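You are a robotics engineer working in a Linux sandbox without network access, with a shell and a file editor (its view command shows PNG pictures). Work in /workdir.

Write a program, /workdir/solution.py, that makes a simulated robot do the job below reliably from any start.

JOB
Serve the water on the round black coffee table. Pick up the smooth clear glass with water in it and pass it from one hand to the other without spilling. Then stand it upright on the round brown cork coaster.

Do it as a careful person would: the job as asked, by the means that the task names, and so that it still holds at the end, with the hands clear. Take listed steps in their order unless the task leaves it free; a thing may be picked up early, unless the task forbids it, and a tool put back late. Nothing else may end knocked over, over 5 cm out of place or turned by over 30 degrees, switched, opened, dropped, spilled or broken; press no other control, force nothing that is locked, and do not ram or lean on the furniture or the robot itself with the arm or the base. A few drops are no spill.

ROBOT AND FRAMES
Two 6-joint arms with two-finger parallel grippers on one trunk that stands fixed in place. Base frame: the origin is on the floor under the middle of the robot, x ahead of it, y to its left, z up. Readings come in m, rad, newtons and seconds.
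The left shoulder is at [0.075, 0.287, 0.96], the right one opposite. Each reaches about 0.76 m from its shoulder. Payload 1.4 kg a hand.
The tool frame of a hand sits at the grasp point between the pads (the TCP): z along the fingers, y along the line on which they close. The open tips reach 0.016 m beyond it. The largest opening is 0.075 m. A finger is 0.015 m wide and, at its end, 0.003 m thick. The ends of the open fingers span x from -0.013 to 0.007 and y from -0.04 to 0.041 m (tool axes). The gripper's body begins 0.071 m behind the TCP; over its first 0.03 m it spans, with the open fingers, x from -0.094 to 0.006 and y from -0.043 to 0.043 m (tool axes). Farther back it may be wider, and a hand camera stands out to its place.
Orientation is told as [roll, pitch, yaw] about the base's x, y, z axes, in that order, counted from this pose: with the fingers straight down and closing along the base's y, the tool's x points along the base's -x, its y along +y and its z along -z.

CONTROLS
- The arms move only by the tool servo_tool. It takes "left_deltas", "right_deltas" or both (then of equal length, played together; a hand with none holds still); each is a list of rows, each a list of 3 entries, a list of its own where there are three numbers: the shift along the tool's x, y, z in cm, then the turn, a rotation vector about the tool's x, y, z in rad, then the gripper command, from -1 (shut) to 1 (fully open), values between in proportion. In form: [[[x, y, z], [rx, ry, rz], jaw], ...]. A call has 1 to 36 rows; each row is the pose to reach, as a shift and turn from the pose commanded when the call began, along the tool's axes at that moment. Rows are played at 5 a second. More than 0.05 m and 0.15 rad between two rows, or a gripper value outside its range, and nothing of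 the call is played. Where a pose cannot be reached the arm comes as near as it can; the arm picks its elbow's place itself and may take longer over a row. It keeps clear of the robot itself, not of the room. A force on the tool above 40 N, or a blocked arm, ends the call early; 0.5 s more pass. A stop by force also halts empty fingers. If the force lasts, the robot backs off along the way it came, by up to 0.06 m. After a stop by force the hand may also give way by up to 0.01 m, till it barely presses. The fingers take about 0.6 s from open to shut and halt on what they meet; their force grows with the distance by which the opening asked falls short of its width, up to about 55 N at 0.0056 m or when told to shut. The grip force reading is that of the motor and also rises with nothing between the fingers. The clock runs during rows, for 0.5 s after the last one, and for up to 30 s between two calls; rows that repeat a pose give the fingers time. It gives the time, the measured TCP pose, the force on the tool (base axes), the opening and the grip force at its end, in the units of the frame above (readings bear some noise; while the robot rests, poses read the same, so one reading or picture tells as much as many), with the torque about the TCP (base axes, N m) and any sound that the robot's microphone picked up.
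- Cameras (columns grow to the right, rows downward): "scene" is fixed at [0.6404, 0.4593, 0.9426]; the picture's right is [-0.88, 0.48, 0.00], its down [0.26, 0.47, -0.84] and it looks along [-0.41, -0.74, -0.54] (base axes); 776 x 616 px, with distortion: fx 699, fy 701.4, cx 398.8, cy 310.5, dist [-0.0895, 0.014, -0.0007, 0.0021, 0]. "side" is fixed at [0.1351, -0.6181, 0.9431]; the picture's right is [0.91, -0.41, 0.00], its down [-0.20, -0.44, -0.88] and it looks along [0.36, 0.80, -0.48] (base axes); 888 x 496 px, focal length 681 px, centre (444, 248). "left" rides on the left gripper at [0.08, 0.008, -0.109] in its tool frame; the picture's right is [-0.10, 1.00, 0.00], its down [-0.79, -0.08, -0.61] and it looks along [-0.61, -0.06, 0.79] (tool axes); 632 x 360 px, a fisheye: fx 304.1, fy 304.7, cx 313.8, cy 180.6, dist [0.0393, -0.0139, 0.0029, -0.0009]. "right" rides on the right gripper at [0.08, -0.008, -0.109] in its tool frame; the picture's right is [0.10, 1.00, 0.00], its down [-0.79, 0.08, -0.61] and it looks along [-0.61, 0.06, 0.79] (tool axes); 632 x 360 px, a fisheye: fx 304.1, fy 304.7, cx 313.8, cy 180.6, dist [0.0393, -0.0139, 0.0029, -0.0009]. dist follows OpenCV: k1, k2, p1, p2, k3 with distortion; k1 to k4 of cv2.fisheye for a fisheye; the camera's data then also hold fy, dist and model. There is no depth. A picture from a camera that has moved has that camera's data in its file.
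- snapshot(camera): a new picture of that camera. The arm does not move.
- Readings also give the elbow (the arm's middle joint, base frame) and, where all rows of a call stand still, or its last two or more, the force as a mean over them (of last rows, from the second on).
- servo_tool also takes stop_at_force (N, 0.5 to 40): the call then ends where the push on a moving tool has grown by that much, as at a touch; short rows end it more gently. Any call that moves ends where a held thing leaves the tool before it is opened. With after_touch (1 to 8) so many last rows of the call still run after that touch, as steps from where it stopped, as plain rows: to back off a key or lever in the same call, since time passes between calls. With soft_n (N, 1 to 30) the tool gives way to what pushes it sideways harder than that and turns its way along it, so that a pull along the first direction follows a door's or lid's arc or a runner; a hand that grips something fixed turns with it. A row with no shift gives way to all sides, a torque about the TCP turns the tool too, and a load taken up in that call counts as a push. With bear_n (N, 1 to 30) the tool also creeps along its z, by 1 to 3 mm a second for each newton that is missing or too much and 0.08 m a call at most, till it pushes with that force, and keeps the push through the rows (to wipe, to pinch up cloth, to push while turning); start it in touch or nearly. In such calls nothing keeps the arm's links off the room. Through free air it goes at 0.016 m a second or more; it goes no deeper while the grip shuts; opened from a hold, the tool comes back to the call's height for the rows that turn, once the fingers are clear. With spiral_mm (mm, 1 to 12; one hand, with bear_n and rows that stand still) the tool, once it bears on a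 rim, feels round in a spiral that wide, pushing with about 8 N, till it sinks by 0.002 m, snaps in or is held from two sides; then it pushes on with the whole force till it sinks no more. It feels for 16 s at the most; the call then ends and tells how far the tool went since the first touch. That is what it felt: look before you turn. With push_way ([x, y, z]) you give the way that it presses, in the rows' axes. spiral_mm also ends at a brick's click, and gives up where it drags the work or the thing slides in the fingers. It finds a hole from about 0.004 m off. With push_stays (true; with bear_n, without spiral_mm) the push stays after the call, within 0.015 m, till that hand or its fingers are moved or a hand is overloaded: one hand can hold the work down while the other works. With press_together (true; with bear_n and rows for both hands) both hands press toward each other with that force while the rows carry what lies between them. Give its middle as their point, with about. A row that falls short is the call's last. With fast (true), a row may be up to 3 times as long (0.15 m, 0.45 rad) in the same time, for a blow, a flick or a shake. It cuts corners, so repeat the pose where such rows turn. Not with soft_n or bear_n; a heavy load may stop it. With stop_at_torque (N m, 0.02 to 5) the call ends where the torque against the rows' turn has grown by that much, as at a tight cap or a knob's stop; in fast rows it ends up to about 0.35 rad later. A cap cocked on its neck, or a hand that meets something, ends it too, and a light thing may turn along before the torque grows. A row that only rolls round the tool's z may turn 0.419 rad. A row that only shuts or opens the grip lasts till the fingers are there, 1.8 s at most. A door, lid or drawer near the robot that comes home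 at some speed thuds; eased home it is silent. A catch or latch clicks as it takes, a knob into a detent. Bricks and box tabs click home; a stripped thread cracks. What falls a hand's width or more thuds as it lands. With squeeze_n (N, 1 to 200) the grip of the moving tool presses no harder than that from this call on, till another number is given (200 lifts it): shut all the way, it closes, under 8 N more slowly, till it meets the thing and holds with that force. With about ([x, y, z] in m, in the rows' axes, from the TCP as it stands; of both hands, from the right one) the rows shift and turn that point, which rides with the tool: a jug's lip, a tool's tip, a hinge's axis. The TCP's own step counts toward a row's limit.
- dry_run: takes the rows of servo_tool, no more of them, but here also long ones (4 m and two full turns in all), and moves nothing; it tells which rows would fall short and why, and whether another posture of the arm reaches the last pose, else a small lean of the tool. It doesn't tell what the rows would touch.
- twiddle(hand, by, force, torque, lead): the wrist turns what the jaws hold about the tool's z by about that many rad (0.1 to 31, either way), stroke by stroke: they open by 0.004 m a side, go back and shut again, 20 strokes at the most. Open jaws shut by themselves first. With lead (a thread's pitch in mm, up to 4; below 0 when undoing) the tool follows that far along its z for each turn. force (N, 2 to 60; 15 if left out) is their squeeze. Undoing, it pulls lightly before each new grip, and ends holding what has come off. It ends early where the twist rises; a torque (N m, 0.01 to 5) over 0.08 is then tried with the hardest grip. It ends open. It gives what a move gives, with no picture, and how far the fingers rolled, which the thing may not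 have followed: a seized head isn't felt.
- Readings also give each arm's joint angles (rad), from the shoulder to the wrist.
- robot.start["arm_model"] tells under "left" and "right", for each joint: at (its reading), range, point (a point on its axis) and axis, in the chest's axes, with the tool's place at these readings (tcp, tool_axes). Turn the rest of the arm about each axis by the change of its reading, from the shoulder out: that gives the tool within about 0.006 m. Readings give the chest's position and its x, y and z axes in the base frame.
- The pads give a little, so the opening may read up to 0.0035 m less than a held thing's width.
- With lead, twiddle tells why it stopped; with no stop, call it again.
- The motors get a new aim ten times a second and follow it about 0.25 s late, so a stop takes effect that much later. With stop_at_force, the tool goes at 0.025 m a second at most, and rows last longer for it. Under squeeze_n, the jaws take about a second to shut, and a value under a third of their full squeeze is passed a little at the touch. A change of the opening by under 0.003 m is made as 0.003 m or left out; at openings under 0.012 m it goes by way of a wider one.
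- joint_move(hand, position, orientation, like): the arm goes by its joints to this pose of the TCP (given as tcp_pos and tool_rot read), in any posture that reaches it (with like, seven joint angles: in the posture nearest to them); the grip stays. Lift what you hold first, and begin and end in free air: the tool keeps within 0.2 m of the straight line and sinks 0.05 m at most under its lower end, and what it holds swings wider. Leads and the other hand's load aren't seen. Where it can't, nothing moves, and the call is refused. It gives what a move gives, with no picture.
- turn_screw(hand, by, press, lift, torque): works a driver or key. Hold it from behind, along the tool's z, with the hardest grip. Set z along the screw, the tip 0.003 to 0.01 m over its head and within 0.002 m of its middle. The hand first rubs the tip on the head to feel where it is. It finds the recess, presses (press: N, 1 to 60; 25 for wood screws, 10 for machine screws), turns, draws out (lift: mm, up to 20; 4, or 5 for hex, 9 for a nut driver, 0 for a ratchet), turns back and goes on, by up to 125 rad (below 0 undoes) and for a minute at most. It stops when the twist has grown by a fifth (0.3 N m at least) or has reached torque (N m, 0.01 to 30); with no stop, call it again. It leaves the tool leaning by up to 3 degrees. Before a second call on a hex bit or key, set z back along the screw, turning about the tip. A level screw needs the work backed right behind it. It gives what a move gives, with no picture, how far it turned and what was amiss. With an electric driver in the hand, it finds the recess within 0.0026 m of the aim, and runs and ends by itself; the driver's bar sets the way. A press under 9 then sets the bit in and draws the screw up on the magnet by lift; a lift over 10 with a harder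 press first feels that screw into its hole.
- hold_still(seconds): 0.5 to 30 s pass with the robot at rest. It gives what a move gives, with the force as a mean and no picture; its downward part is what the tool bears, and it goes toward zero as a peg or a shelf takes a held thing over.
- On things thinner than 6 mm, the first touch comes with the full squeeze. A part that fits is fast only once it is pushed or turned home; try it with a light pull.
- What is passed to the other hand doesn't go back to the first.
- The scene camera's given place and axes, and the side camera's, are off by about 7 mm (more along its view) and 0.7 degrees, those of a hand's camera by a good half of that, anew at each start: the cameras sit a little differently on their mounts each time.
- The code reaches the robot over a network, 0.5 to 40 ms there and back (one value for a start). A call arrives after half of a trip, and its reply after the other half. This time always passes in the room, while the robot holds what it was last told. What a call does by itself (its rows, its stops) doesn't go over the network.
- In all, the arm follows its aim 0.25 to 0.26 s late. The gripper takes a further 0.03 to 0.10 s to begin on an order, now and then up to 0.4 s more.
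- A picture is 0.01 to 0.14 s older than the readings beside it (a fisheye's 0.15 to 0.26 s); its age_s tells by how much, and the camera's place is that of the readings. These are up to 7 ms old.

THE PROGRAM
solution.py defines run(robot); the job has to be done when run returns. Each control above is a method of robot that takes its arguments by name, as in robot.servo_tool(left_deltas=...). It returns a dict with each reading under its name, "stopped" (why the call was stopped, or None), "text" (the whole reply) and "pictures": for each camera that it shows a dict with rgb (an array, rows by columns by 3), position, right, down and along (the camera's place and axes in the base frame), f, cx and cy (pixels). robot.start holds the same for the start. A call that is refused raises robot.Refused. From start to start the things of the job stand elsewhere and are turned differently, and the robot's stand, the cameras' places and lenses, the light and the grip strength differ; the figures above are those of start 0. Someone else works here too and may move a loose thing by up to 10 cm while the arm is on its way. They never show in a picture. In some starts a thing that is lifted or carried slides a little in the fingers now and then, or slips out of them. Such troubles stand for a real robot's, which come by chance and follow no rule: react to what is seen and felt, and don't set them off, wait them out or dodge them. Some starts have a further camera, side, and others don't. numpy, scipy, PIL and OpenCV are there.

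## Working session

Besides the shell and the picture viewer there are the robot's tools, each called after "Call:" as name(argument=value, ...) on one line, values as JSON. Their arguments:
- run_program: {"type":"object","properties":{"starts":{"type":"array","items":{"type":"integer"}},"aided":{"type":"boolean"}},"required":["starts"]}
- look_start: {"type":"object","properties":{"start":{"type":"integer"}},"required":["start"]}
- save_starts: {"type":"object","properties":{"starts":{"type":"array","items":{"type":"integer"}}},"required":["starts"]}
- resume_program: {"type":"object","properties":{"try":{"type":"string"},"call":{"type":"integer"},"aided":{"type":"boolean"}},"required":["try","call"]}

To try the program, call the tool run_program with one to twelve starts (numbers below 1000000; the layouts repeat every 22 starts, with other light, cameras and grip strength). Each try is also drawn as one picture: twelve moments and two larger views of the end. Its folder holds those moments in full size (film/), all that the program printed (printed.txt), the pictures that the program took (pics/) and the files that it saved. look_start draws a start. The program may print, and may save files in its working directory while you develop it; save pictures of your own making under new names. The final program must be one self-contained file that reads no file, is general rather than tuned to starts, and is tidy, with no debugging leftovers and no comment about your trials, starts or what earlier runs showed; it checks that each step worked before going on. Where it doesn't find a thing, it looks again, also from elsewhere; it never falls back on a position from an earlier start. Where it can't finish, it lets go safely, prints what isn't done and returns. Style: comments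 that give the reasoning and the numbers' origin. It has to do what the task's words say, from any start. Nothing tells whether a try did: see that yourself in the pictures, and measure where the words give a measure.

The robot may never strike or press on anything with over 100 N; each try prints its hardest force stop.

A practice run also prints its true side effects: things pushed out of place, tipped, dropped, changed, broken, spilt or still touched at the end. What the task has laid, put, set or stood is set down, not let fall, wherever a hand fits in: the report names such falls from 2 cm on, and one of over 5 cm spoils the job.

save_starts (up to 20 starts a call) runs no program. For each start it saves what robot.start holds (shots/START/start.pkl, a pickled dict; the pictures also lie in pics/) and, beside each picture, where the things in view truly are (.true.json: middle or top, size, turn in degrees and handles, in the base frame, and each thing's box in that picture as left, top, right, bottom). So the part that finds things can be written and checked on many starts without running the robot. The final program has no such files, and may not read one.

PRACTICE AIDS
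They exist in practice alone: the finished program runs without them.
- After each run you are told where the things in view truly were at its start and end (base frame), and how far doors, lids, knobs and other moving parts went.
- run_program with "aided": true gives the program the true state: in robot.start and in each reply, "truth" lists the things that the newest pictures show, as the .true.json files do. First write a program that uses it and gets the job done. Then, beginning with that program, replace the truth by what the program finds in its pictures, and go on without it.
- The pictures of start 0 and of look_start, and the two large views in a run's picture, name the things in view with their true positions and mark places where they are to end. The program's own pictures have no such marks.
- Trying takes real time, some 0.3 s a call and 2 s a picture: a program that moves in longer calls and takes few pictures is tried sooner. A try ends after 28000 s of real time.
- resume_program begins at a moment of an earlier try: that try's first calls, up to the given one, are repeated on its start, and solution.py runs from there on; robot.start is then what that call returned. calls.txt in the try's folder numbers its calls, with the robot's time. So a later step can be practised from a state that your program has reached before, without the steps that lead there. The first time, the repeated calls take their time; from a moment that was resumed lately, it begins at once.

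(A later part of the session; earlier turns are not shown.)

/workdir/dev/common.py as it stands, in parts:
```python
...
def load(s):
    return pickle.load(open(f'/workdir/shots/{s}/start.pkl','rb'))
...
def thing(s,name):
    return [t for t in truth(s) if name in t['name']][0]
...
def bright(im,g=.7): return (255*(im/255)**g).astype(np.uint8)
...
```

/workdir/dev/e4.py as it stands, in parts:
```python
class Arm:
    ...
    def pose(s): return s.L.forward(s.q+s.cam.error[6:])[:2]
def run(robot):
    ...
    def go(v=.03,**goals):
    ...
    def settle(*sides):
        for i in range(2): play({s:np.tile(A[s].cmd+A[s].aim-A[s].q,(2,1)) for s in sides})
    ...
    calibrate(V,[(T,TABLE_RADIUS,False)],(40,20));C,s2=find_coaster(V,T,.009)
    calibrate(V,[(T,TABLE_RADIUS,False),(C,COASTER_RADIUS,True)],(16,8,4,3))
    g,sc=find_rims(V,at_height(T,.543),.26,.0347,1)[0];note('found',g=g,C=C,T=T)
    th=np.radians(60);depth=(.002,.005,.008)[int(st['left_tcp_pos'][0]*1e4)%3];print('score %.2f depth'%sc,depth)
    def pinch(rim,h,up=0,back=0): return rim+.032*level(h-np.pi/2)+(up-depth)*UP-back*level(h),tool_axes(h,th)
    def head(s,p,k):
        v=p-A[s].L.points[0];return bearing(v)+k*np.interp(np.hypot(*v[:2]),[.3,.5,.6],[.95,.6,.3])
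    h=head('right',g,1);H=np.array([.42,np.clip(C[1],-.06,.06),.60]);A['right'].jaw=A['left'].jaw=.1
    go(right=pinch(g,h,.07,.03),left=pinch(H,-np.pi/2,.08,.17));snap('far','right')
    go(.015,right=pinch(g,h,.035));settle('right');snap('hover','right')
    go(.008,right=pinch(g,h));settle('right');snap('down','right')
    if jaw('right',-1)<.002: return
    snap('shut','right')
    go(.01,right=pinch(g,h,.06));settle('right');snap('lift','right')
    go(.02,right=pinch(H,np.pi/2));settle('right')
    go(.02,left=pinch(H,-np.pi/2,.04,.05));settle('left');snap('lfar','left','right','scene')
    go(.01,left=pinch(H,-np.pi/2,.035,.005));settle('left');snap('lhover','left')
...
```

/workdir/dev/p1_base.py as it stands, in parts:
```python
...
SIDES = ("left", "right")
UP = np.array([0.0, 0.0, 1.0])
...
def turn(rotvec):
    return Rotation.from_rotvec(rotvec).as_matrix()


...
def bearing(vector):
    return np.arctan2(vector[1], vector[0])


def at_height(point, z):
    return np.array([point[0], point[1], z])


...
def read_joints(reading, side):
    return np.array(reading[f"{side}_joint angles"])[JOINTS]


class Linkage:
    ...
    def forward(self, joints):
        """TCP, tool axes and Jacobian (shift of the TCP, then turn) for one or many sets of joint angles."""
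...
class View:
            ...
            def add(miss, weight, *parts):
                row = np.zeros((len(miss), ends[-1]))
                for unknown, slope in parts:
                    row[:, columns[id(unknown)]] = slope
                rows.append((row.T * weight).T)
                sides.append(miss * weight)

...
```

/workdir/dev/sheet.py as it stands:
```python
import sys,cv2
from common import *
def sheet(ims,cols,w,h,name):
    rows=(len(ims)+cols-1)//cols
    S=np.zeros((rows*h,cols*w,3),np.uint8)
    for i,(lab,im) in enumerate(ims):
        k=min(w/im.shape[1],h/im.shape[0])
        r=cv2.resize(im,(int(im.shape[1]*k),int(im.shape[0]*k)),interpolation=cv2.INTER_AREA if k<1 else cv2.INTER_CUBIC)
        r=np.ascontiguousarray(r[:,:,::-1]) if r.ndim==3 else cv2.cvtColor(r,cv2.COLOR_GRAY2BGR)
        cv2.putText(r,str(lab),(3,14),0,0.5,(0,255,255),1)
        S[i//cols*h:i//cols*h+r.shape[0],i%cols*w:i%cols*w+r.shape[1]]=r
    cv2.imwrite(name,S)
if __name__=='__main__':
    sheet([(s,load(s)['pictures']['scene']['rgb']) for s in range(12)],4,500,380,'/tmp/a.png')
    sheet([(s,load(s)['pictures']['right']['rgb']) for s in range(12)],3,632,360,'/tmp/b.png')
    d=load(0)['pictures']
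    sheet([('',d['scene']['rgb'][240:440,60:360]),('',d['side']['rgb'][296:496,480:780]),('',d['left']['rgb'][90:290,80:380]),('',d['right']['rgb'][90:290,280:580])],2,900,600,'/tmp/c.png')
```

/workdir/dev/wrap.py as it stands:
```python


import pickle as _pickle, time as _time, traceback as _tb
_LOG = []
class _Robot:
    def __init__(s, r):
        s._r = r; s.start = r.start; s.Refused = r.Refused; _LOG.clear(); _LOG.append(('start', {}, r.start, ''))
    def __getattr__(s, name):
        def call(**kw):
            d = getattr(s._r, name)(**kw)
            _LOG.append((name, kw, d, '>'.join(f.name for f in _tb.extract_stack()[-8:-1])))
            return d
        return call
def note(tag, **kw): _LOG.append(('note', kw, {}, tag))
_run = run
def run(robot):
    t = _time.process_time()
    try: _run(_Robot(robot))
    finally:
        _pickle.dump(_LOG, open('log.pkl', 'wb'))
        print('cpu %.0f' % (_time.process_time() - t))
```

```bash
cd /workdir/dev; cat > an1.py <<'EOF'
import sys
from sheet import *;from lib import *
np.set_printoptions(formatter={'float':'{:5.1f}'.format},linewidth=190)
for r in sys.argv[1:]:
    L=pickle.load(open(f'../runs/{r}/log.pkl','rb'));K={s:Linkage(L[0][2],s) for s in SIDES};off=None;tag=''
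    for m,kw,d,t in L:
        if m=='servo_tool': last=d
        if m=='note' and t=='found': off=at_height(kw['C']-thing(int(r.split('start')[1])%22,'coaster')['centre'],0)
        if m=='note' and not kw: tag=t
        if m=='note' and t=='state' and off is not None:
            g=[x for x in last['truth'] if 'clear' in x['name']][0];out='%6s'%tag;tag=''
            for s in ('right','left'):
                e=kw[s]['err'][6:];p,R,_=K[s].forward(read_joints(last,s)+e);h=bearing(R[:,2])
                out+=' | %s lean %4.1f w %4.1f cmd-q %s'%(1000*(g['centre']+off-p)@turn(h*UP),np.degrees(np.arccos(-R[2,2])),1000*last[s+'_gripper_width'],1000*(K[s].forward(kw[s]['cmd']+e)[0]-p))
            print(out,g['tilt'],g['centre'][2])
EOF
python3 an1.py 006_start5 | sed -n '7,8p;9p;12p;14p;21,26p;30,45p'; python3 an1.py 006_start3 | sed -n '7,10p'
python3 -c "
from sheet import *
L=pickle.load(open('../runs/006_start5/log.pkl','rb'));ims=[]
for m,kw,d,t in L:
    if m=='note' and not kw: tag=t
    if m=='snapshot' and tag not in('survey','shut','lshut'): ims.append((tag+' '+kw['camera'],bright(d['pictures'][kw['camera']]['rgb'])))
sheet([i for i in ims if 'scene' not in i[0] or 'ldown' in i[0]],3,632,360,'/tmp/a.png')
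"
```

```text
       | [  4.1  31.8 -51.9] lean 59.9 w 40.9 cmd-q [ -4.9   0.8  -4.6] | [266.4 123.7 -193.5] lean 59.5 w 40.9 cmd-q [ -2.6  -0.0  -2.5] 0 0.484
  down | [  4.3  31.5 -52.6] lean 60.1 w  9.2 cmd-q [ -5.5  -0.2  -5.2] | [265.4 124.7 -193.5] lean 59.5 w 40.9 cmd-q [ -2.6  -0.0  -2.5] 1 0.484
  shut | [  7.9  34.9 -54.4] lean 57.2 w  7.6 cmd-q [ 15.5   3.3  19.9] | [264.2 104.1 -160.5] lean 59.5 w 40.9 cmd-q [ -2.4  -0.0  -2.5] 4 0.517
  lift | [  4.0  28.0 -56.1] lean 59.9 w  7.6 cmd-q [  6.3   9.8  15.5] | [167.8  40.6 -137.5] lean 59.5 w 40.9 cmd-q [ -2.5  -0.0  -2.5] 4 0.54
       | [  3.9  30.0 -55.5] lean 60.1 w  7.6 cmd-q [  6.3  10.3  15.2] | [166.7  28.6 -138.5] lean 59.5 w 40.9 cmd-q [ -2.5  -0.0  -2.5] 5 0.539
lhover | [  3.7  28.8 -55.6] lean 59.6 w  7.6 cmd-q [  5.6  11.3  16.1] | [ -4.3  30.7 -63.8] lean 60.8 w 40.9 cmd-q [ -7.0   3.0 -10.9] 4 0.538
       | [  3.2  29.1 -55.6] lean 59.2 w  7.6 cmd-q [  4.2  13.0  17.0] | [ -3.4  30.2 -62.5] lean 61.2 w 40.9 cmd-q [-12.2   6.2 -15.3] 4 0.537
       | [  3.2  29.1 -55.6] lean 59.2 w  7.6 cmd-q [  4.2  13.0  17.0] | [ -3.1  30.0 -62.2] lean 61.1 w 40.9 cmd-q [-17.7   9.4 -19.2] 4 0.537
 ldown | [  3.2  27.7 -57.0] lean 58.7 w  7.6 cmd-q [  7.7  11.7  18.7] | [ -6.5  29.9 -64.7] lean 60.8 w  6.9 cmd-q [-15.8  11.7 -18.7] 4 0.534
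 lshut | [ 19.6  50.5 -90.0] lean 61.5 w 37.6 cmd-q [  8.5   6.0  10.6] | [-12.7  24.1 -67.2] lean 56.5 w  6.9 cmd-q [  2.8  -4.1   3.8] 8 0.509
 ropen | [ 33.6  57.6 -124.5] lean 62.2 w 37.6 cmd-q [  2.5  -0.1   7.0] | [-12.6  23.1 -68.2] lean 56.5 w  6.9 cmd-q [  2.8  -4.1   3.8] 8 0.508
       | [183.1  92.1 -178.5] lean 61.9 w 37.6 cmd-q [ -3.1  -0.8  -2.6] | [ -9.0  27.3 -67.8] lean 60.2 w  6.6 cmd-q [  8.3  -9.7  14.0] 4 0.511
       | [184.1  93.2 -181.5] lean 61.9 w 37.6 cmd-q [ -3.1  -0.8  -2.6] | [ -8.4  28.7 -67.0] lean 60.3 w  6.6 cmd-q [  9.1  -8.6  13.0] 4 0.508
       | [184.1  93.2 -181.5] lean 61.9 w 37.6 cmd-q [ -3.1  -0.8  -2.6] | [ -7.6  28.1 -66.7] lean 60.2 w  6.6 cmd-q [  9.5  -8.3  12.2] 4 0.508
  over | [184.1  93.2 -197.5] lean 61.9 w 37.6 cmd-q [ -3.1  -0.8  -2.6] | [ -8.1  25.9 -66.9] lean 60.4 w  6.6 cmd-q [  7.3  -8.1   8.0] 4 0.492
       | [180.2  90.0 -198.5] lean 61.9 w 37.6 cmd-q [ -3.1  -0.8  -2.6] | [ -7.2  26.9 -67.0] lean 61.0 w  6.6 cmd-q [  5.5  -5.0   3.9] 3 0.491
       | [175.3  86.8 -198.5] lean 61.9 w 37.6 cmd-q [ -3.1  -0.8  -2.6] | [ -5.3  27.1 -66.3] lean 62.0 w  6.6 cmd-q [  2.9  -1.9  -0.4] 3 0.491
       | [171.4  83.7 -198.5] lean 61.9 w 37.6 cmd-q [ -3.1  -0.8  -2.6] | [ -4.4  28.7 -65.2] lean 62.9 w  6.6 cmd-q [  1.6   1.3  -4.3] 3 0.491
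       | [168.5  80.6 -198.5] lean 61.9 w 37.6 cmd-q [ -3.1  -0.8  -2.6] | [ -5.0  29.2 -65.8] lean 63.7 w  6.6 cmd-q [ -0.9   4.8  -9.9] 3 0.491
       | [163.6  77.4 -198.5] lean 61.9 w 37.6 cmd-q [ -3.1  -0.8  -2.6] | [ -3.0  29.1 -64.9] lean 64.6 w  6.6 cmd-q [ -3.7   7.8 -14.0] 3 0.491
   set | [163.8  73.4 -199.5] lean 61.9 w 37.6 cmd-q [ -3.1  -0.8  -2.6] | [ -3.4  32.9 -67.1] lean 64.8 w 37.6 cmd-q [ -4.0   8.5 -15.2] 0 0.49
       | [163.8  73.4 -199.5] lean 61.9 w 37.6 cmd-q [ -3.1  -0.8  -2.6] | [ 18.1  37.9 -141.1] lean 62.6 w 37.6 cmd-q [  2.0  -1.1   5.7] 0 0.49
       | [  2.4  29.9 -53.9] lean 59.8 w 41.0 cmd-q [  0.2  -0.5   1.5] | [353.3  93.5 -195.5] lean 59.4 w 41.0 cmd-q [ -0.6  -0.7  -1.5] 0 0.484
  down | [  4.7  33.2 -51.6] lean 59.7 w  6.9 cmd-q [  0.5   0.2   1.9] | [350.2  91.2 -193.8] lean 59.5 w 41.0 cmd-q [ -0.7  -0.5  -1.8] 4 0.486
  shut | [ -0.4  11.9 -106.1] lean 58.6 w  0.0 cmd-q [  2.8   3.5   9.2] | [368.3 105.6 -195.5] lean 59.4 w 41.0 cmd-q [ -0.6  -0.7  -1.5] 0 0.484
       | [ -3.2  11.9 -110.7] lean 59.5 w  0.0 cmd-q [  6.3   5.4  15.6] | [368.3 105.6 -195.5] lean 59.4 w 41.0 cmd-q [ -0.6  -0.7  -1.5] 0 0.484
```

View /tmp/a.png

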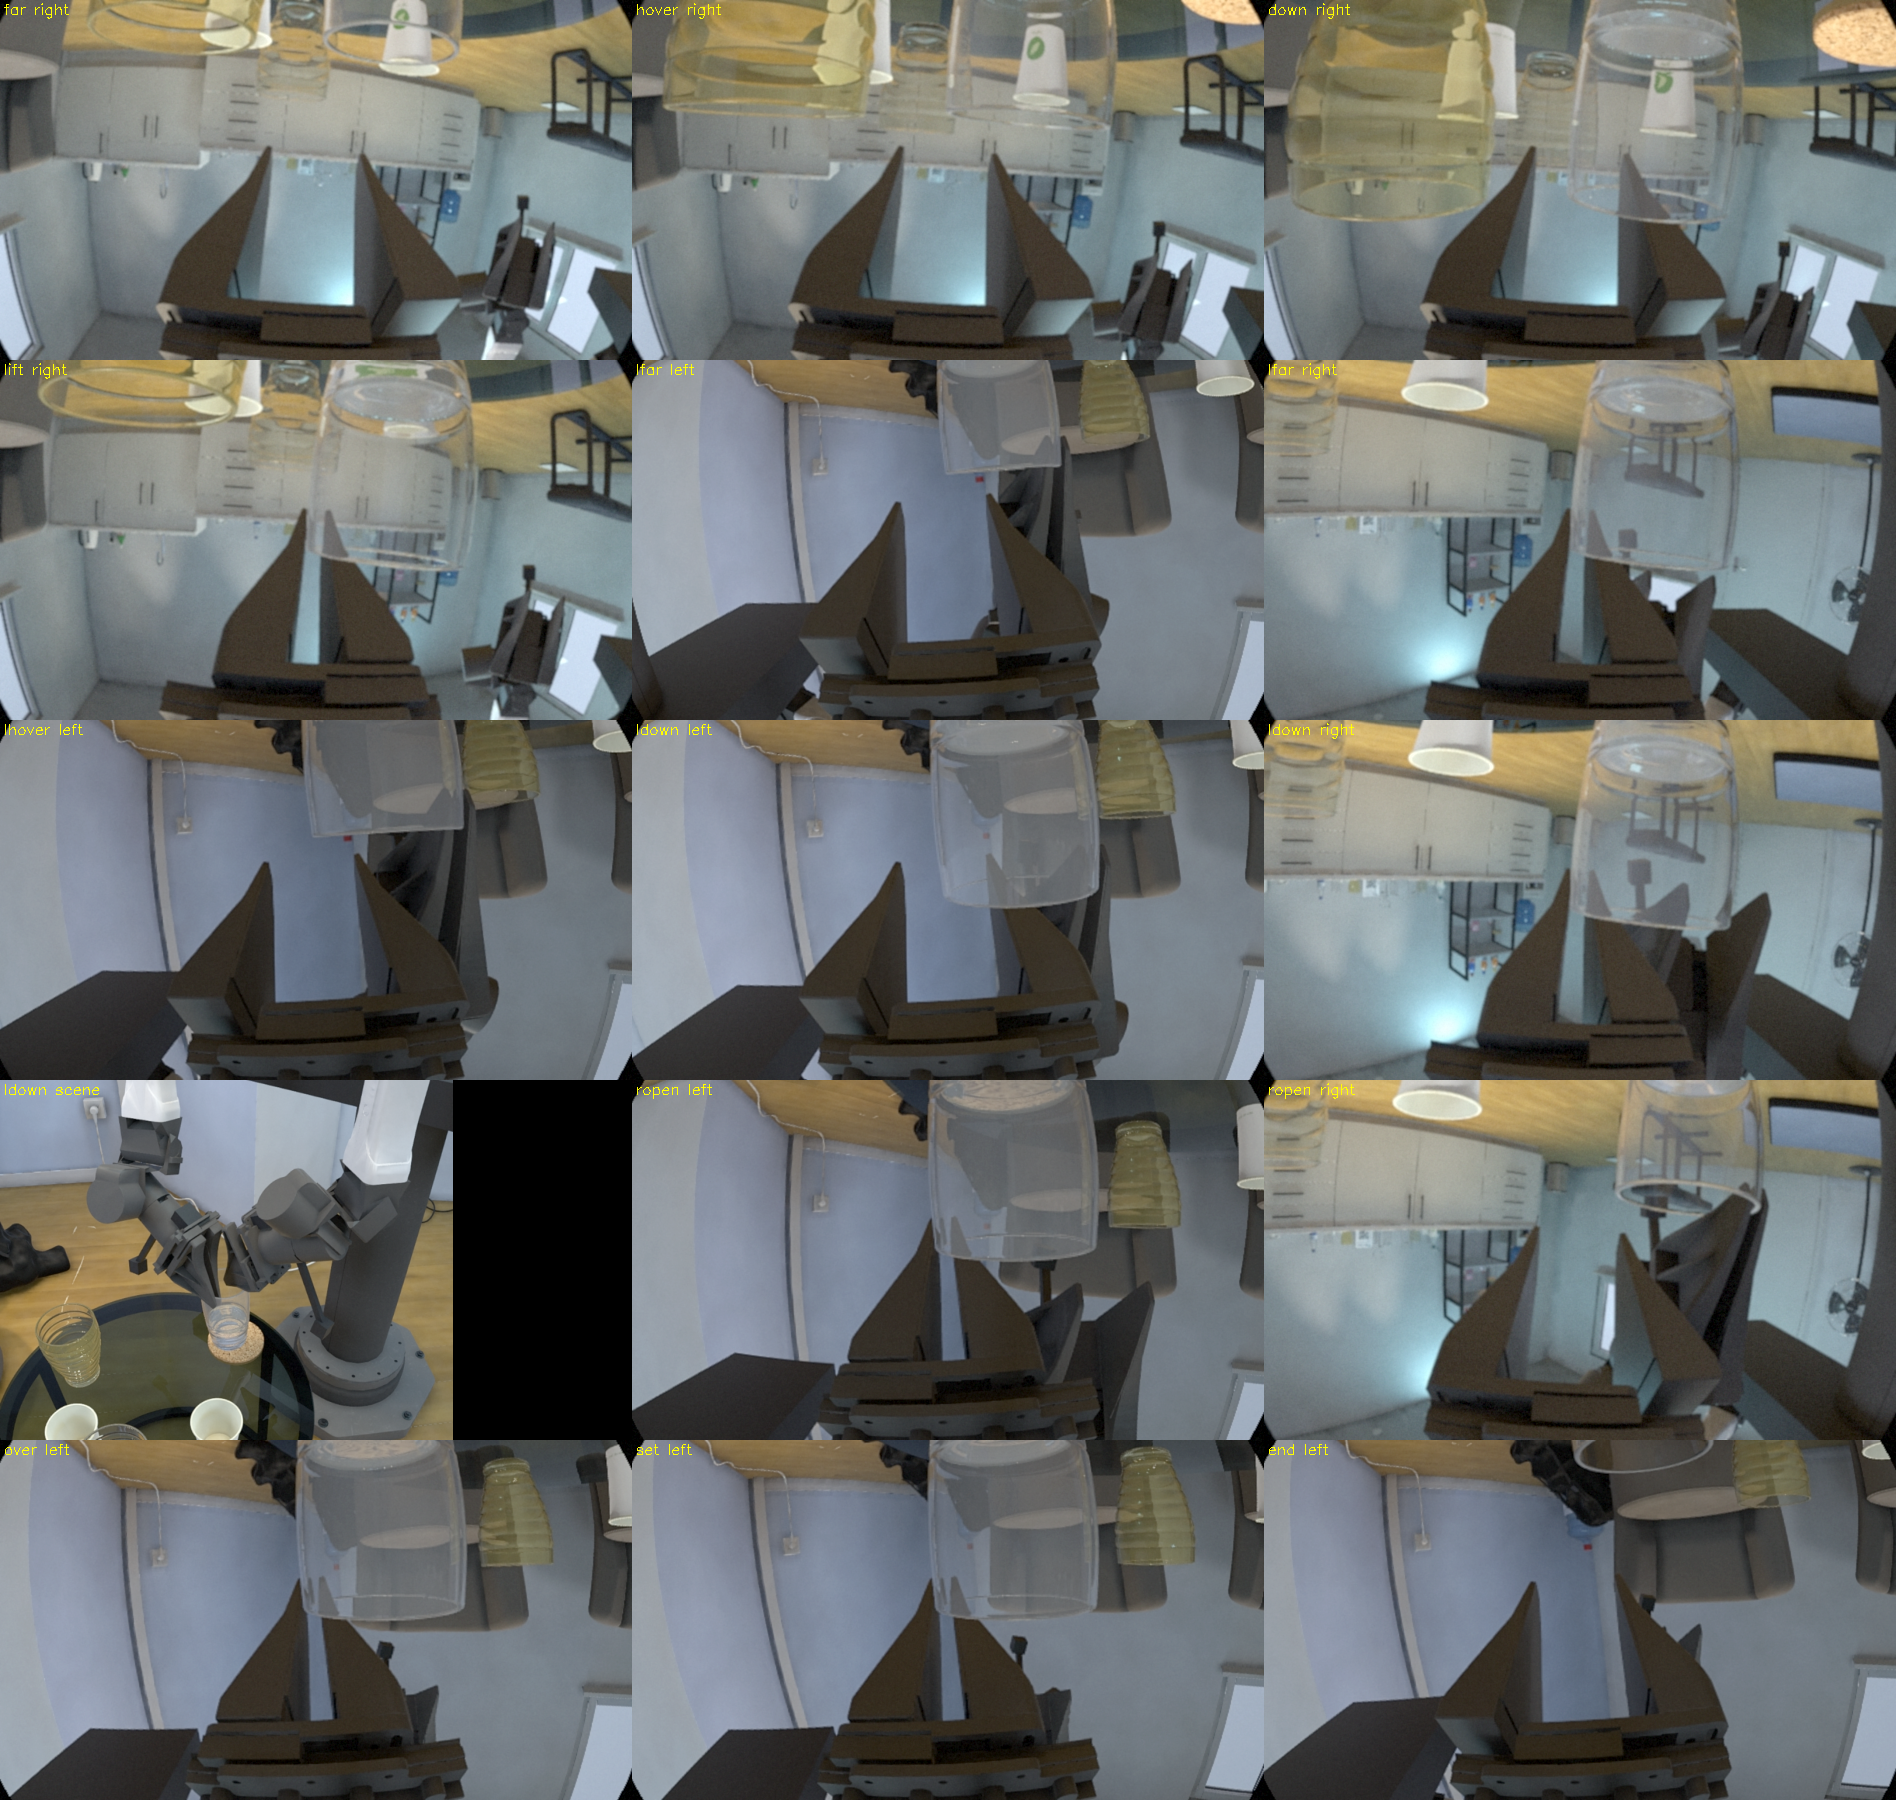

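```bash
cd /workdir/dev; for r in 0 2 6 8; do python3 an1.py 006_start$r | sed -n '20,24p'; echo; done; python3 -c "
from common import *
seen=set()
for r in (0,2,3,5,6,8):
  L=pickle.load(open(f'../runs/006_start{r}/log.pkl','rb'))
  for i,(m,kw,d,t) in enumerate(L):
    for l in d.get('text','').split('\n'):
        k=l.split(':')[0]
        if k not in seen and k not in L[0][2]: seen.add(k);print(r,i,l)
"; sed -n 40,50p ../runs/006_start5/calls.txt
```

```text
       | [ -1.5  32.2 -58.4] lean 60.0 w  6.7 cmd-q [  3.1   6.5   7.6] | [  4.9  32.4 -92.1] lean 60.0 w 40.9 cmd-q [ -1.5   0.9  -4.8] 2 0.541
lhover | [ -1.5  31.5 -56.9] lean 59.6 w  6.7 cmd-q [  2.8   9.7  10.2] | [  1.3  29.3 -62.2] lean 60.8 w 40.9 cmd-q [ -6.0   2.8  -9.1] 2 0.54
       | [ -1.3  31.5 -57.7] lean 59.5 w  6.7 cmd-q [  2.7   9.8  10.3] | [  3.1  30.6 -60.2] lean 60.3 w 40.9 cmd-q [ -9.7   3.0 -10.2] 2 0.539
       | [ -2.8  31.7 -57.5] lean 59.5 w  6.7 cmd-q [  3.5   9.2  10.5] | [  4.5  36.3 -55.5] lean 59.5 w 40.9 cmd-q [ -6.7   2.6  -6.6] 2 0.539
 ldown | [ -0.7  31.4 -58.3] lean 59.6 w  7.0 cmd-q [  7.9   5.7  10.7] | [ -1.4  30.9 -57.2] lean 59.5 w  7.2 cmd-q [ -8.1   3.4  -7.3] 2 0.538

       | [ -6.1  37.9 -56.1] lean 60.2 w  8.7 cmd-q [  4.0   5.7   7.9] | [ 10.0  25.3 -91.0] lean 60.0 w 41.0 cmd-q [ -3.3   2.3  -4.7] 2 0.539
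lhover | [ -6.1  38.9 -56.1] lean 60.2 w  8.7 cmd-q [  4.0   5.7   7.9] | [  6.2  27.3 -55.3] lean 60.0 w 41.0 cmd-q [ -0.6   1.0  -4.1] 2 0.539
       | [ -6.1  38.9 -56.1] lean 60.2 w  8.7 cmd-q [  4.0   5.7   7.9] | [  4.6  25.4 -56.0] lean 60.1 w 41.0 cmd-q [ -1.3   1.3  -4.1] 2 0.539
       | [ -6.1  38.9 -56.1] lean 60.2 w  8.5 cmd-q [  4.0   5.7   7.9] | [  4.6  25.4 -56.0] lean 60.1 w 41.0 cmd-q [ -2.0   1.6  -4.1] 2 0.539
 ldown | [ -6.4  35.9 -57.1] lean 60.1 w  8.5 cmd-q [  2.0   4.7   8.0] | [  3.2  35.0 -56.0] lean 60.1 w  6.5 cmd-q [  2.5   1.7  -3.0] 2 0.538

       | [ -1.7  29.1 -52.8] lean 59.8 w  7.3 cmd-q [  4.2   6.8   8.3] | [  5.6  34.2 -87.1] lean 59.9 w 41.0 cmd-q [  0.0  -1.5  -1.6] 3 0.539
lhover | [ -1.2  30.2 -52.8] lean 59.8 w  7.3 cmd-q [  3.1   7.4   8.4] | [ -0.0  32.0 -55.4] lean 60.3 w 41.0 cmd-q [ -2.5  -0.5  -4.9] 2 0.539
       | [ -1.3  30.4 -52.6] lean 59.8 w  7.3 cmd-q [  2.9   8.4   8.6] | [  1.0  31.9 -53.9] lean 60.4 w 41.0 cmd-q [ -4.0   0.6  -5.8] 2 0.539
       | [ -1.3  30.4 -52.6] lean 59.8 w  7.3 cmd-q [  2.9   8.4   8.6] | [  1.7  31.8 -53.3] lean 60.2 w 41.0 cmd-q [ -5.5   1.1  -6.1] 2 0.539
 ldown | [ -0.7  29.5 -53.8] lean 59.5 w  7.3 cmd-q [  3.8   6.7   9.4] | [ -2.8  33.7 -55.5] lean 60.3 w  6.8 cmd-q [ -3.6   3.1  -6.3] 1 0.537

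       | [ -0.2  34.7 -52.3] lean 60.0 w  8.6 cmd-q [  4.1   8.9  10.6] | [  4.7  29.7 -86.3] lean 59.8 w 40.9 cmd-q [ -2.2   0.5  -2.9] 5 0.54
lhover | [ -0.4  34.5 -53.2] lean 59.5 w  8.6 cmd-q [  3.2   9.9  11.7] | [ -0.3  27.1 -58.0] lean 60.3 w 40.9 cmd-q [ -6.1   1.7  -7.7] 5 0.538
       | [ -1.0  34.5 -53.7] lean 59.3 w  8.6 cmd-q [  3.2  10.4  12.2] | [  0.3  26.4 -57.4] lean 60.6 w 40.9 cmd-q [-11.1   3.7 -10.0] 4 0.537
       | [ -1.6  34.2 -53.6] lean 59.4 w  8.6 cmd-q [  4.5   9.6  12.3] | [  0.2  27.6 -57.2] lean 60.6 w 40.9 cmd-q [-13.9   5.8 -12.0] 5 0.537
 ldown | [ -0.7  34.5 -54.4] lean 59.0 w  8.6 cmd-q [  7.3   9.1  14.5] | [ -3.0  31.0 -59.0] lean 60.5 w  6.6 cmd-q [ -7.3   7.3 -10.8] 4 0.534

0 1 left joints allow a turn about the tool's z of: [1.92, -2.269]
0 1 right joints allow a turn about the tool's z of: [2.094, -2.094]
0 2 
0 4 taken
0 44 left_mean force: [-1.72, -1.02, 2.18]
0 44 right_mean force: [-1.22, -0.4, 3.39]
3 48 stopped in row 10 (right hand): the held thing left the tool; the commanded pose is now the measured one
40 44.5 s servo_tool
41 45.4 s servo_tool
42 45.4 s snapshot
43 47.8 s servo_tool
44 48.7 s servo_tool
45 49.6 s servo_tool
46 49.6 s snapshot
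47 49.6 s snapshot
48 49.6 s snapshot
49 51.4 s servo_tool
50 51.4 s snapshot
```

```bash
cd /workdir/dev; python3 - <<'EOF'
s=open('e4.py').read()
a=s.index("    go(right=pinch(g,h,.07,.03)")
s=s[:a]+'''    depth=0;tr=lambda n:[t for t in last[0]['truth'] if n in t['name']][0]
    off=at_height(C-tr('coaster')['centre'],.059)
    def rep(tag):
        p,R=A['right'].pose();t=tr('clear');c=A['right'].L.forward(A['right'].cmd+cams['right'].error[6:])[0]
        print(tag,np.round(1000*(t['centre']+off-p)@turn(h*UP)),np.round(1000*(c-p)@turn(h*UP)),t['tilt'],end=' | ')
    go(right=pinch(g,h,.07,.03),left=pinch(H,-np.pi/2,.08,.2))
    for back in (-.012,-.006,0,.006,.012):
        g=tr('clear')['centre']+off
        go(.015,right=pinch(g,h,.035,back));settle('right')
        for z in (.006,0,-.006,-.012,-.018):
            go(.005,right=pinch(g,h,z,back));rep('')
        print();go(.01,right=pinch(g,h,.05,back))
'''
open('e5.py','w').write(s)
EOF
cat lib.py e5.py wrap.py > ../solution.py
```

```text
(no output)
```

Call:
run_program(starts=[0,6], aided=true)

```text
start 0: the program ran to its end; ended at 90 s after 59 calls; force stops 0; side effects: none; picture: runs/007_start0/film.png
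truly, at the start (base frame, m): used clear glass middle [0.474, -0.224, 0.484], turned -46.0 degrees; coaster middle [0.468, -0.021, 0.428], turned 9.0 degrees; used paper cup middle [0.547, 0.083, 0.464], turned 10.0 degrees; used amber glass middle [0.591, -0.182, 0.486], turned 45.0 degrees; used smoked glass middle [0.681, 0.042, 0.486], turned 45.0 degrees; used paper cup middle [0.678, -0.06, 0.464], turned 165.0 degrees; round coffee table middle [0.546, -0.051, 0.212], turned 45.0 degrees
truly, at the end (base frame, m): used clear glass middle [0.479, -0.227, 0.484], turned -47.0 degrees; coaster middle [0.468, -0.021, 0.428], turned 9.0 degrees; used amber glass middle [0.591, -0.182, 0.486], turned 45.0 degrees; used paper cup middle [0.547, 0.083, 0.464], turned 10.0 degrees; used paper cup middle [0.678, -0.06, 0.464], turned 165.0 degrees; round coffee table middle [0.546, -0.051, 0.212], turned 45.0 degrees; used smoked glass middle [0.681, 0.042, 0.486], turned 45.0 degrees
score 0.53 depth 0.002
 [-12.  35.  -9.] [-0.  2. -6.] 1 |  [-11.  36.  -4.] [-1.  2. -7.] 2 |  [-9. 32.  4.] [-1.  2. -5.] 2 |  [-10.  27.   8.] [ 0.  0. -6.] 0 |  [-10.  27.  15.] [ 0.  0. -5.] 0 | 
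 [-6. 31. -6.] [-0.  0. -3.] 0 |  [-5. 30.  1.] [ 1. -1. -2.] 0 |  [-5. 31.  6.] [ 1.  1. -3.] 0 |  [-5. 32. 12.] [ 0.  2. -3.] 0 |  [-6. 33. 17.] [-1.  3. -4.] 0 | 
 [ 0. 32. -6.] [-1.  1. -3.] 0 |  [ 1. 33. -0.] [ 0.  2. -3.] 0 |  [ 1. 33.  6.] [-0.  2. -3.] 0 |  [ 1. 33. 12.] [-0.  2. -3.] 0 |  [-1. 34. 15.] [-2.  3. -6.] 0 | 
 [ 7. 31. -5.] [-1. -0. -2.] 0 |  [ 7. 31.  0.] [-1. -0. -3.] 0 |  [ 8. 32.  7.] [ 0.  0. -2.] 0 |  [ 6. 34. 11.] [-1.  3. -4.] 0 |  [ 3. 35. 12.] [-4.  4. -9.] 0 | 
 [13. 32. -6.] [-0. -0. -4.] 0 |  [13. 32.  1.] [-0.  0. -2.] 0 |  [12. 32.  7.] [-1.  1. -2.] 0 |  [10. 34.  9.] [-3.  2. -7.] 0 |  [ 7. 36.  9.] [ -6.   5. -13.] 0 | 
cpu 2

start 6: the program ran to its end; ended at 90 s after 59 calls; force stops 0; side effects: none; picture: runs/007_start6/film.png
truly, at the start (base frame, m): used clear glass middle [0.46, -0.198, 0.484], turned 93.0 degrees; coaster middle [0.488, -0.007, 0.428], turned 45.0 degrees; used paper cup middle [0.611, 0.033, 0.464], turned 10.0 degrees; used amber glass middle [0.655, -0.232, 0.486], turned 45.0 degrees; used smoked glass middle [0.746, -0.008, 0.486], turned 45.0 degrees
truly, at the end (base frame, m): used clear glass middle [0.459, -0.196, 0.484], turned 79.0 degrees; coaster middle [0.488, -0.007, 0.428], turned 45.0 degrees; used amber glass middle [0.655, -0.232, 0.486], turned 45.0 degrees; used paper cup middle [0.611, 0.033, 0.464], turned 10.0 degrees; used paper cup middle [0.743, -0.11, 0.464], turned 165.0 degrees; round coffee table middle [0.61, -0.101, 0.212], turned 45.0 degrees; used smoked glass middle [0.746, -0.008, 0.486], turned 45.0 degrees
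reach left -1.0
score 0.57 depth 0.008
 [-12.  32.  -7.] [-2.  3. -7.] 1 |  [-11.  33.  -2.] [-3.  4. -8.] 2 |  [-9. 29.  7.] [-1. -0. -5.] 1 |  [-8. 33. 13.] [-1.  1. -5.] 0 |  [-8. 33. 19.] [-1.  0. -4.] 0 | 
 [-6. 31. -7.] [-2.  1. -4.] 0 |  [-5. 31. -0.] [-1.  1. -4.] 0 |  [-5. 30.  6.] [-1.  0. -4.] 0 |  [-5. 30. 11.] [-1.  0. -4.] 0 |  [-5. 32. 18.] [-1.  2. -4.] 0 | 
 [ 1. 32. -5.] [-1.  3. -3.] 0 |  [ 1. 32.  1.] [-1.  2. -3.] 0 |  [ 1. 30.  6.] [-1.  1. -3.] 0 |  [ 1. 31. 12.] [-1.  2. -3.] 0 |  [-1. 33. 16.] [-3.  4. -6.] 0 | 
 [ 7. 31. -5.] [-1.  1. -3.] 0 |  [ 6. 31.  1.] [-2.  2. -3.] 0 |  [ 7. 31.  6.] [-1.  1. -3.] 0 |  [ 7. 32. 12.] [-1.  2. -4.] 0 |  [ 3. 33. 13.] [-4.  4. -9.] 0 | 
 [13. 32. -6.] [-1.  2. -4.] 0 |  [13. 32.  0.] [-1.  2. -3.] 0 |  [13. 31.  6.] [-1.  1. -3.] 0 |  [11. 33.  9.] [-3.  4. -6.] 0 |  [ 8. 34. 10.] [ -6.   5. -11.] 0 | 
cpu 2
```

```bash
cd /workdir/dev; cat > an2.py <<'EOF'
import sys
from sheet import *;from lib import *
np.set_printoptions(formatter={'float':'{:6.1f}'.format},linewidth=190)
for r in sys.argv[1:]:
  L=pickle.load(open(f'../runs/{r}/log.pkl','rb'));K={s:Linkage(L[0][2],s) for s in SIDES}
  for s in SIDES:
    o=SIDES[s=='left'];D=[];prev=None
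    for m,kw,d,t in L:
        if m=='servo_tool': last=d
        if m=='note' and t=='state':
            q=read_joints(last,s);g=[x for x in last['truth'] if 'clear' in x['name']][0]
            held=lambda s:.002<last[s+'_gripper_width']<.02
            if prev is not None and not(held(s) and (held(o) or g['centre'][2]<.5)):
                D.append((kw[s]['cmd']-q,q-prev,K[s].forward(q)[2][2]*held(s),np.r_[last[s+'_wrist_force'],last[s+'_moment']]@K[s].forward(q)[2]))
            prev=q
    e,v,tau,T=np.moveaxis(np.array(D),1,0);out=[]
    for j in range(6):
        k=abs(v[:,j])>.012;A=np.c_[np.sign(v[k,j]),tau[k,j],np.ones(k.sum())];x=np.linalg.lstsq(A,e[k,j],rcond=1e-3)[0]
        out.append(np.r_[x*1000,1000*np.std(A@x-e[k,j]),np.polyfit(e[:,j],-T[:,j],1)[0]])
    out=np.array(out).T;print(r[9:],s[0],'fric',out[0],'load',out[1,1:],'c',out[2,1:4],'rms',out[3],'kp',out[4])
EOF
python3 an2.py 006_start{0,2,5,6,8}
```

```text
0 l fric [   3.8   10.5    4.7    9.0    6.6    8.5] load [  34.8   37.6  440.3  196.9    0.0] c [   0.5   -3.3   10.5] rms [   1.0    4.8    3.0    7.7    1.7    5.3] kp [  88.6   63.7   36.2    2.2    9.2    5.1]
0 r fric [   3.4   12.2    5.8   -0.2    6.1    3.0] load [  37.7   21.1  150.2  306.6    0.0] c [  -2.2   -2.0   -0.4] rms [   1.9    2.7    3.4    6.9    4.0    3.5] kp [  37.6   64.2   86.5   14.2    1.4    2.5]
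2 l fric [   3.1   11.2    2.9    5.5    5.1    4.3] load [  32.6   20.1  423.1  138.6   -0.0] c [  -1.4   -1.7    4.8] rms [   1.0    3.4    3.3    5.2    4.5    4.1] kp [  80.9   31.9   17.9   -2.8    2.4    3.2]
2 r fric [   3.1   13.1    3.4    5.1    8.4    4.1] load [  28.0   49.8  241.0  308.5    0.0] c [  -2.5   -3.2    3.7] rms [   1.7    3.4    3.5    8.2    3.0    3.2] kp [  59.5   45.9   38.0    6.4    4.0    1.3]
5 l fric [   3.1   17.7   10.2    5.4    4.8    4.8] load [  55.0   22.8  406.7  158.9    0.0] c [   1.2   -4.6    5.1] rms [   2.3    6.1   17.6   11.8    4.9    4.8] kp [  59.8   38.0    7.9    3.3    5.6    4.0]
5 r fric [   3.1   10.1    3.6   -1.1    4.7    4.8] load [  42.6   11.0  171.7  375.3    0.0] c [   1.3   -0.5    4.3] rms [   1.1    6.9    3.5    4.1    3.9    4.8] kp [ 103.6   58.8   42.5    0.5   17.3   13.8]
6 l fric [   3.2   30.7   55.2   -2.4    5.8    4.7] load [ 102.2 -396.4  445.9  143.9    0.0] c [  12.8  -48.7   14.6] rms [   0.8   50.1  111.8   56.3    1.5    2.4] kp [ 113.4    0.8    2.9   -3.5    5.7    8.2]
6 r fric [   2.4   12.8    8.4    4.5    7.8    6.2] load [  37.5   27.2  127.6  285.0 -453.5] c [  -1.4   -1.7    4.7] rms [   1.6    3.1    3.7    8.7    4.7    3.7] kp [  30.3   53.4   76.8    6.2   -3.0    8.4]
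8 l fric [   2.4    9.9    3.0    2.1    8.3    4.6] load [  26.1   69.4  373.5  258.1    0.0] c [   2.9   -2.2    3.9] rms [   1.4    5.9    4.4    5.1    4.1    3.7] kp [  29.5   70.2   56.0    3.7   10.0    3.1]
8 r fric [   2.6   11.1    5.5    3.8    6.1    6.0] load [  39.7   40.6  187.6  273.7   -0.0] c [   1.4   -4.3    4.6] rms [   1.8    5.9    4.5    8.0    3.2    5.1] kp [  31.0   61.1   90.2    8.9    0.0    3.2]
```

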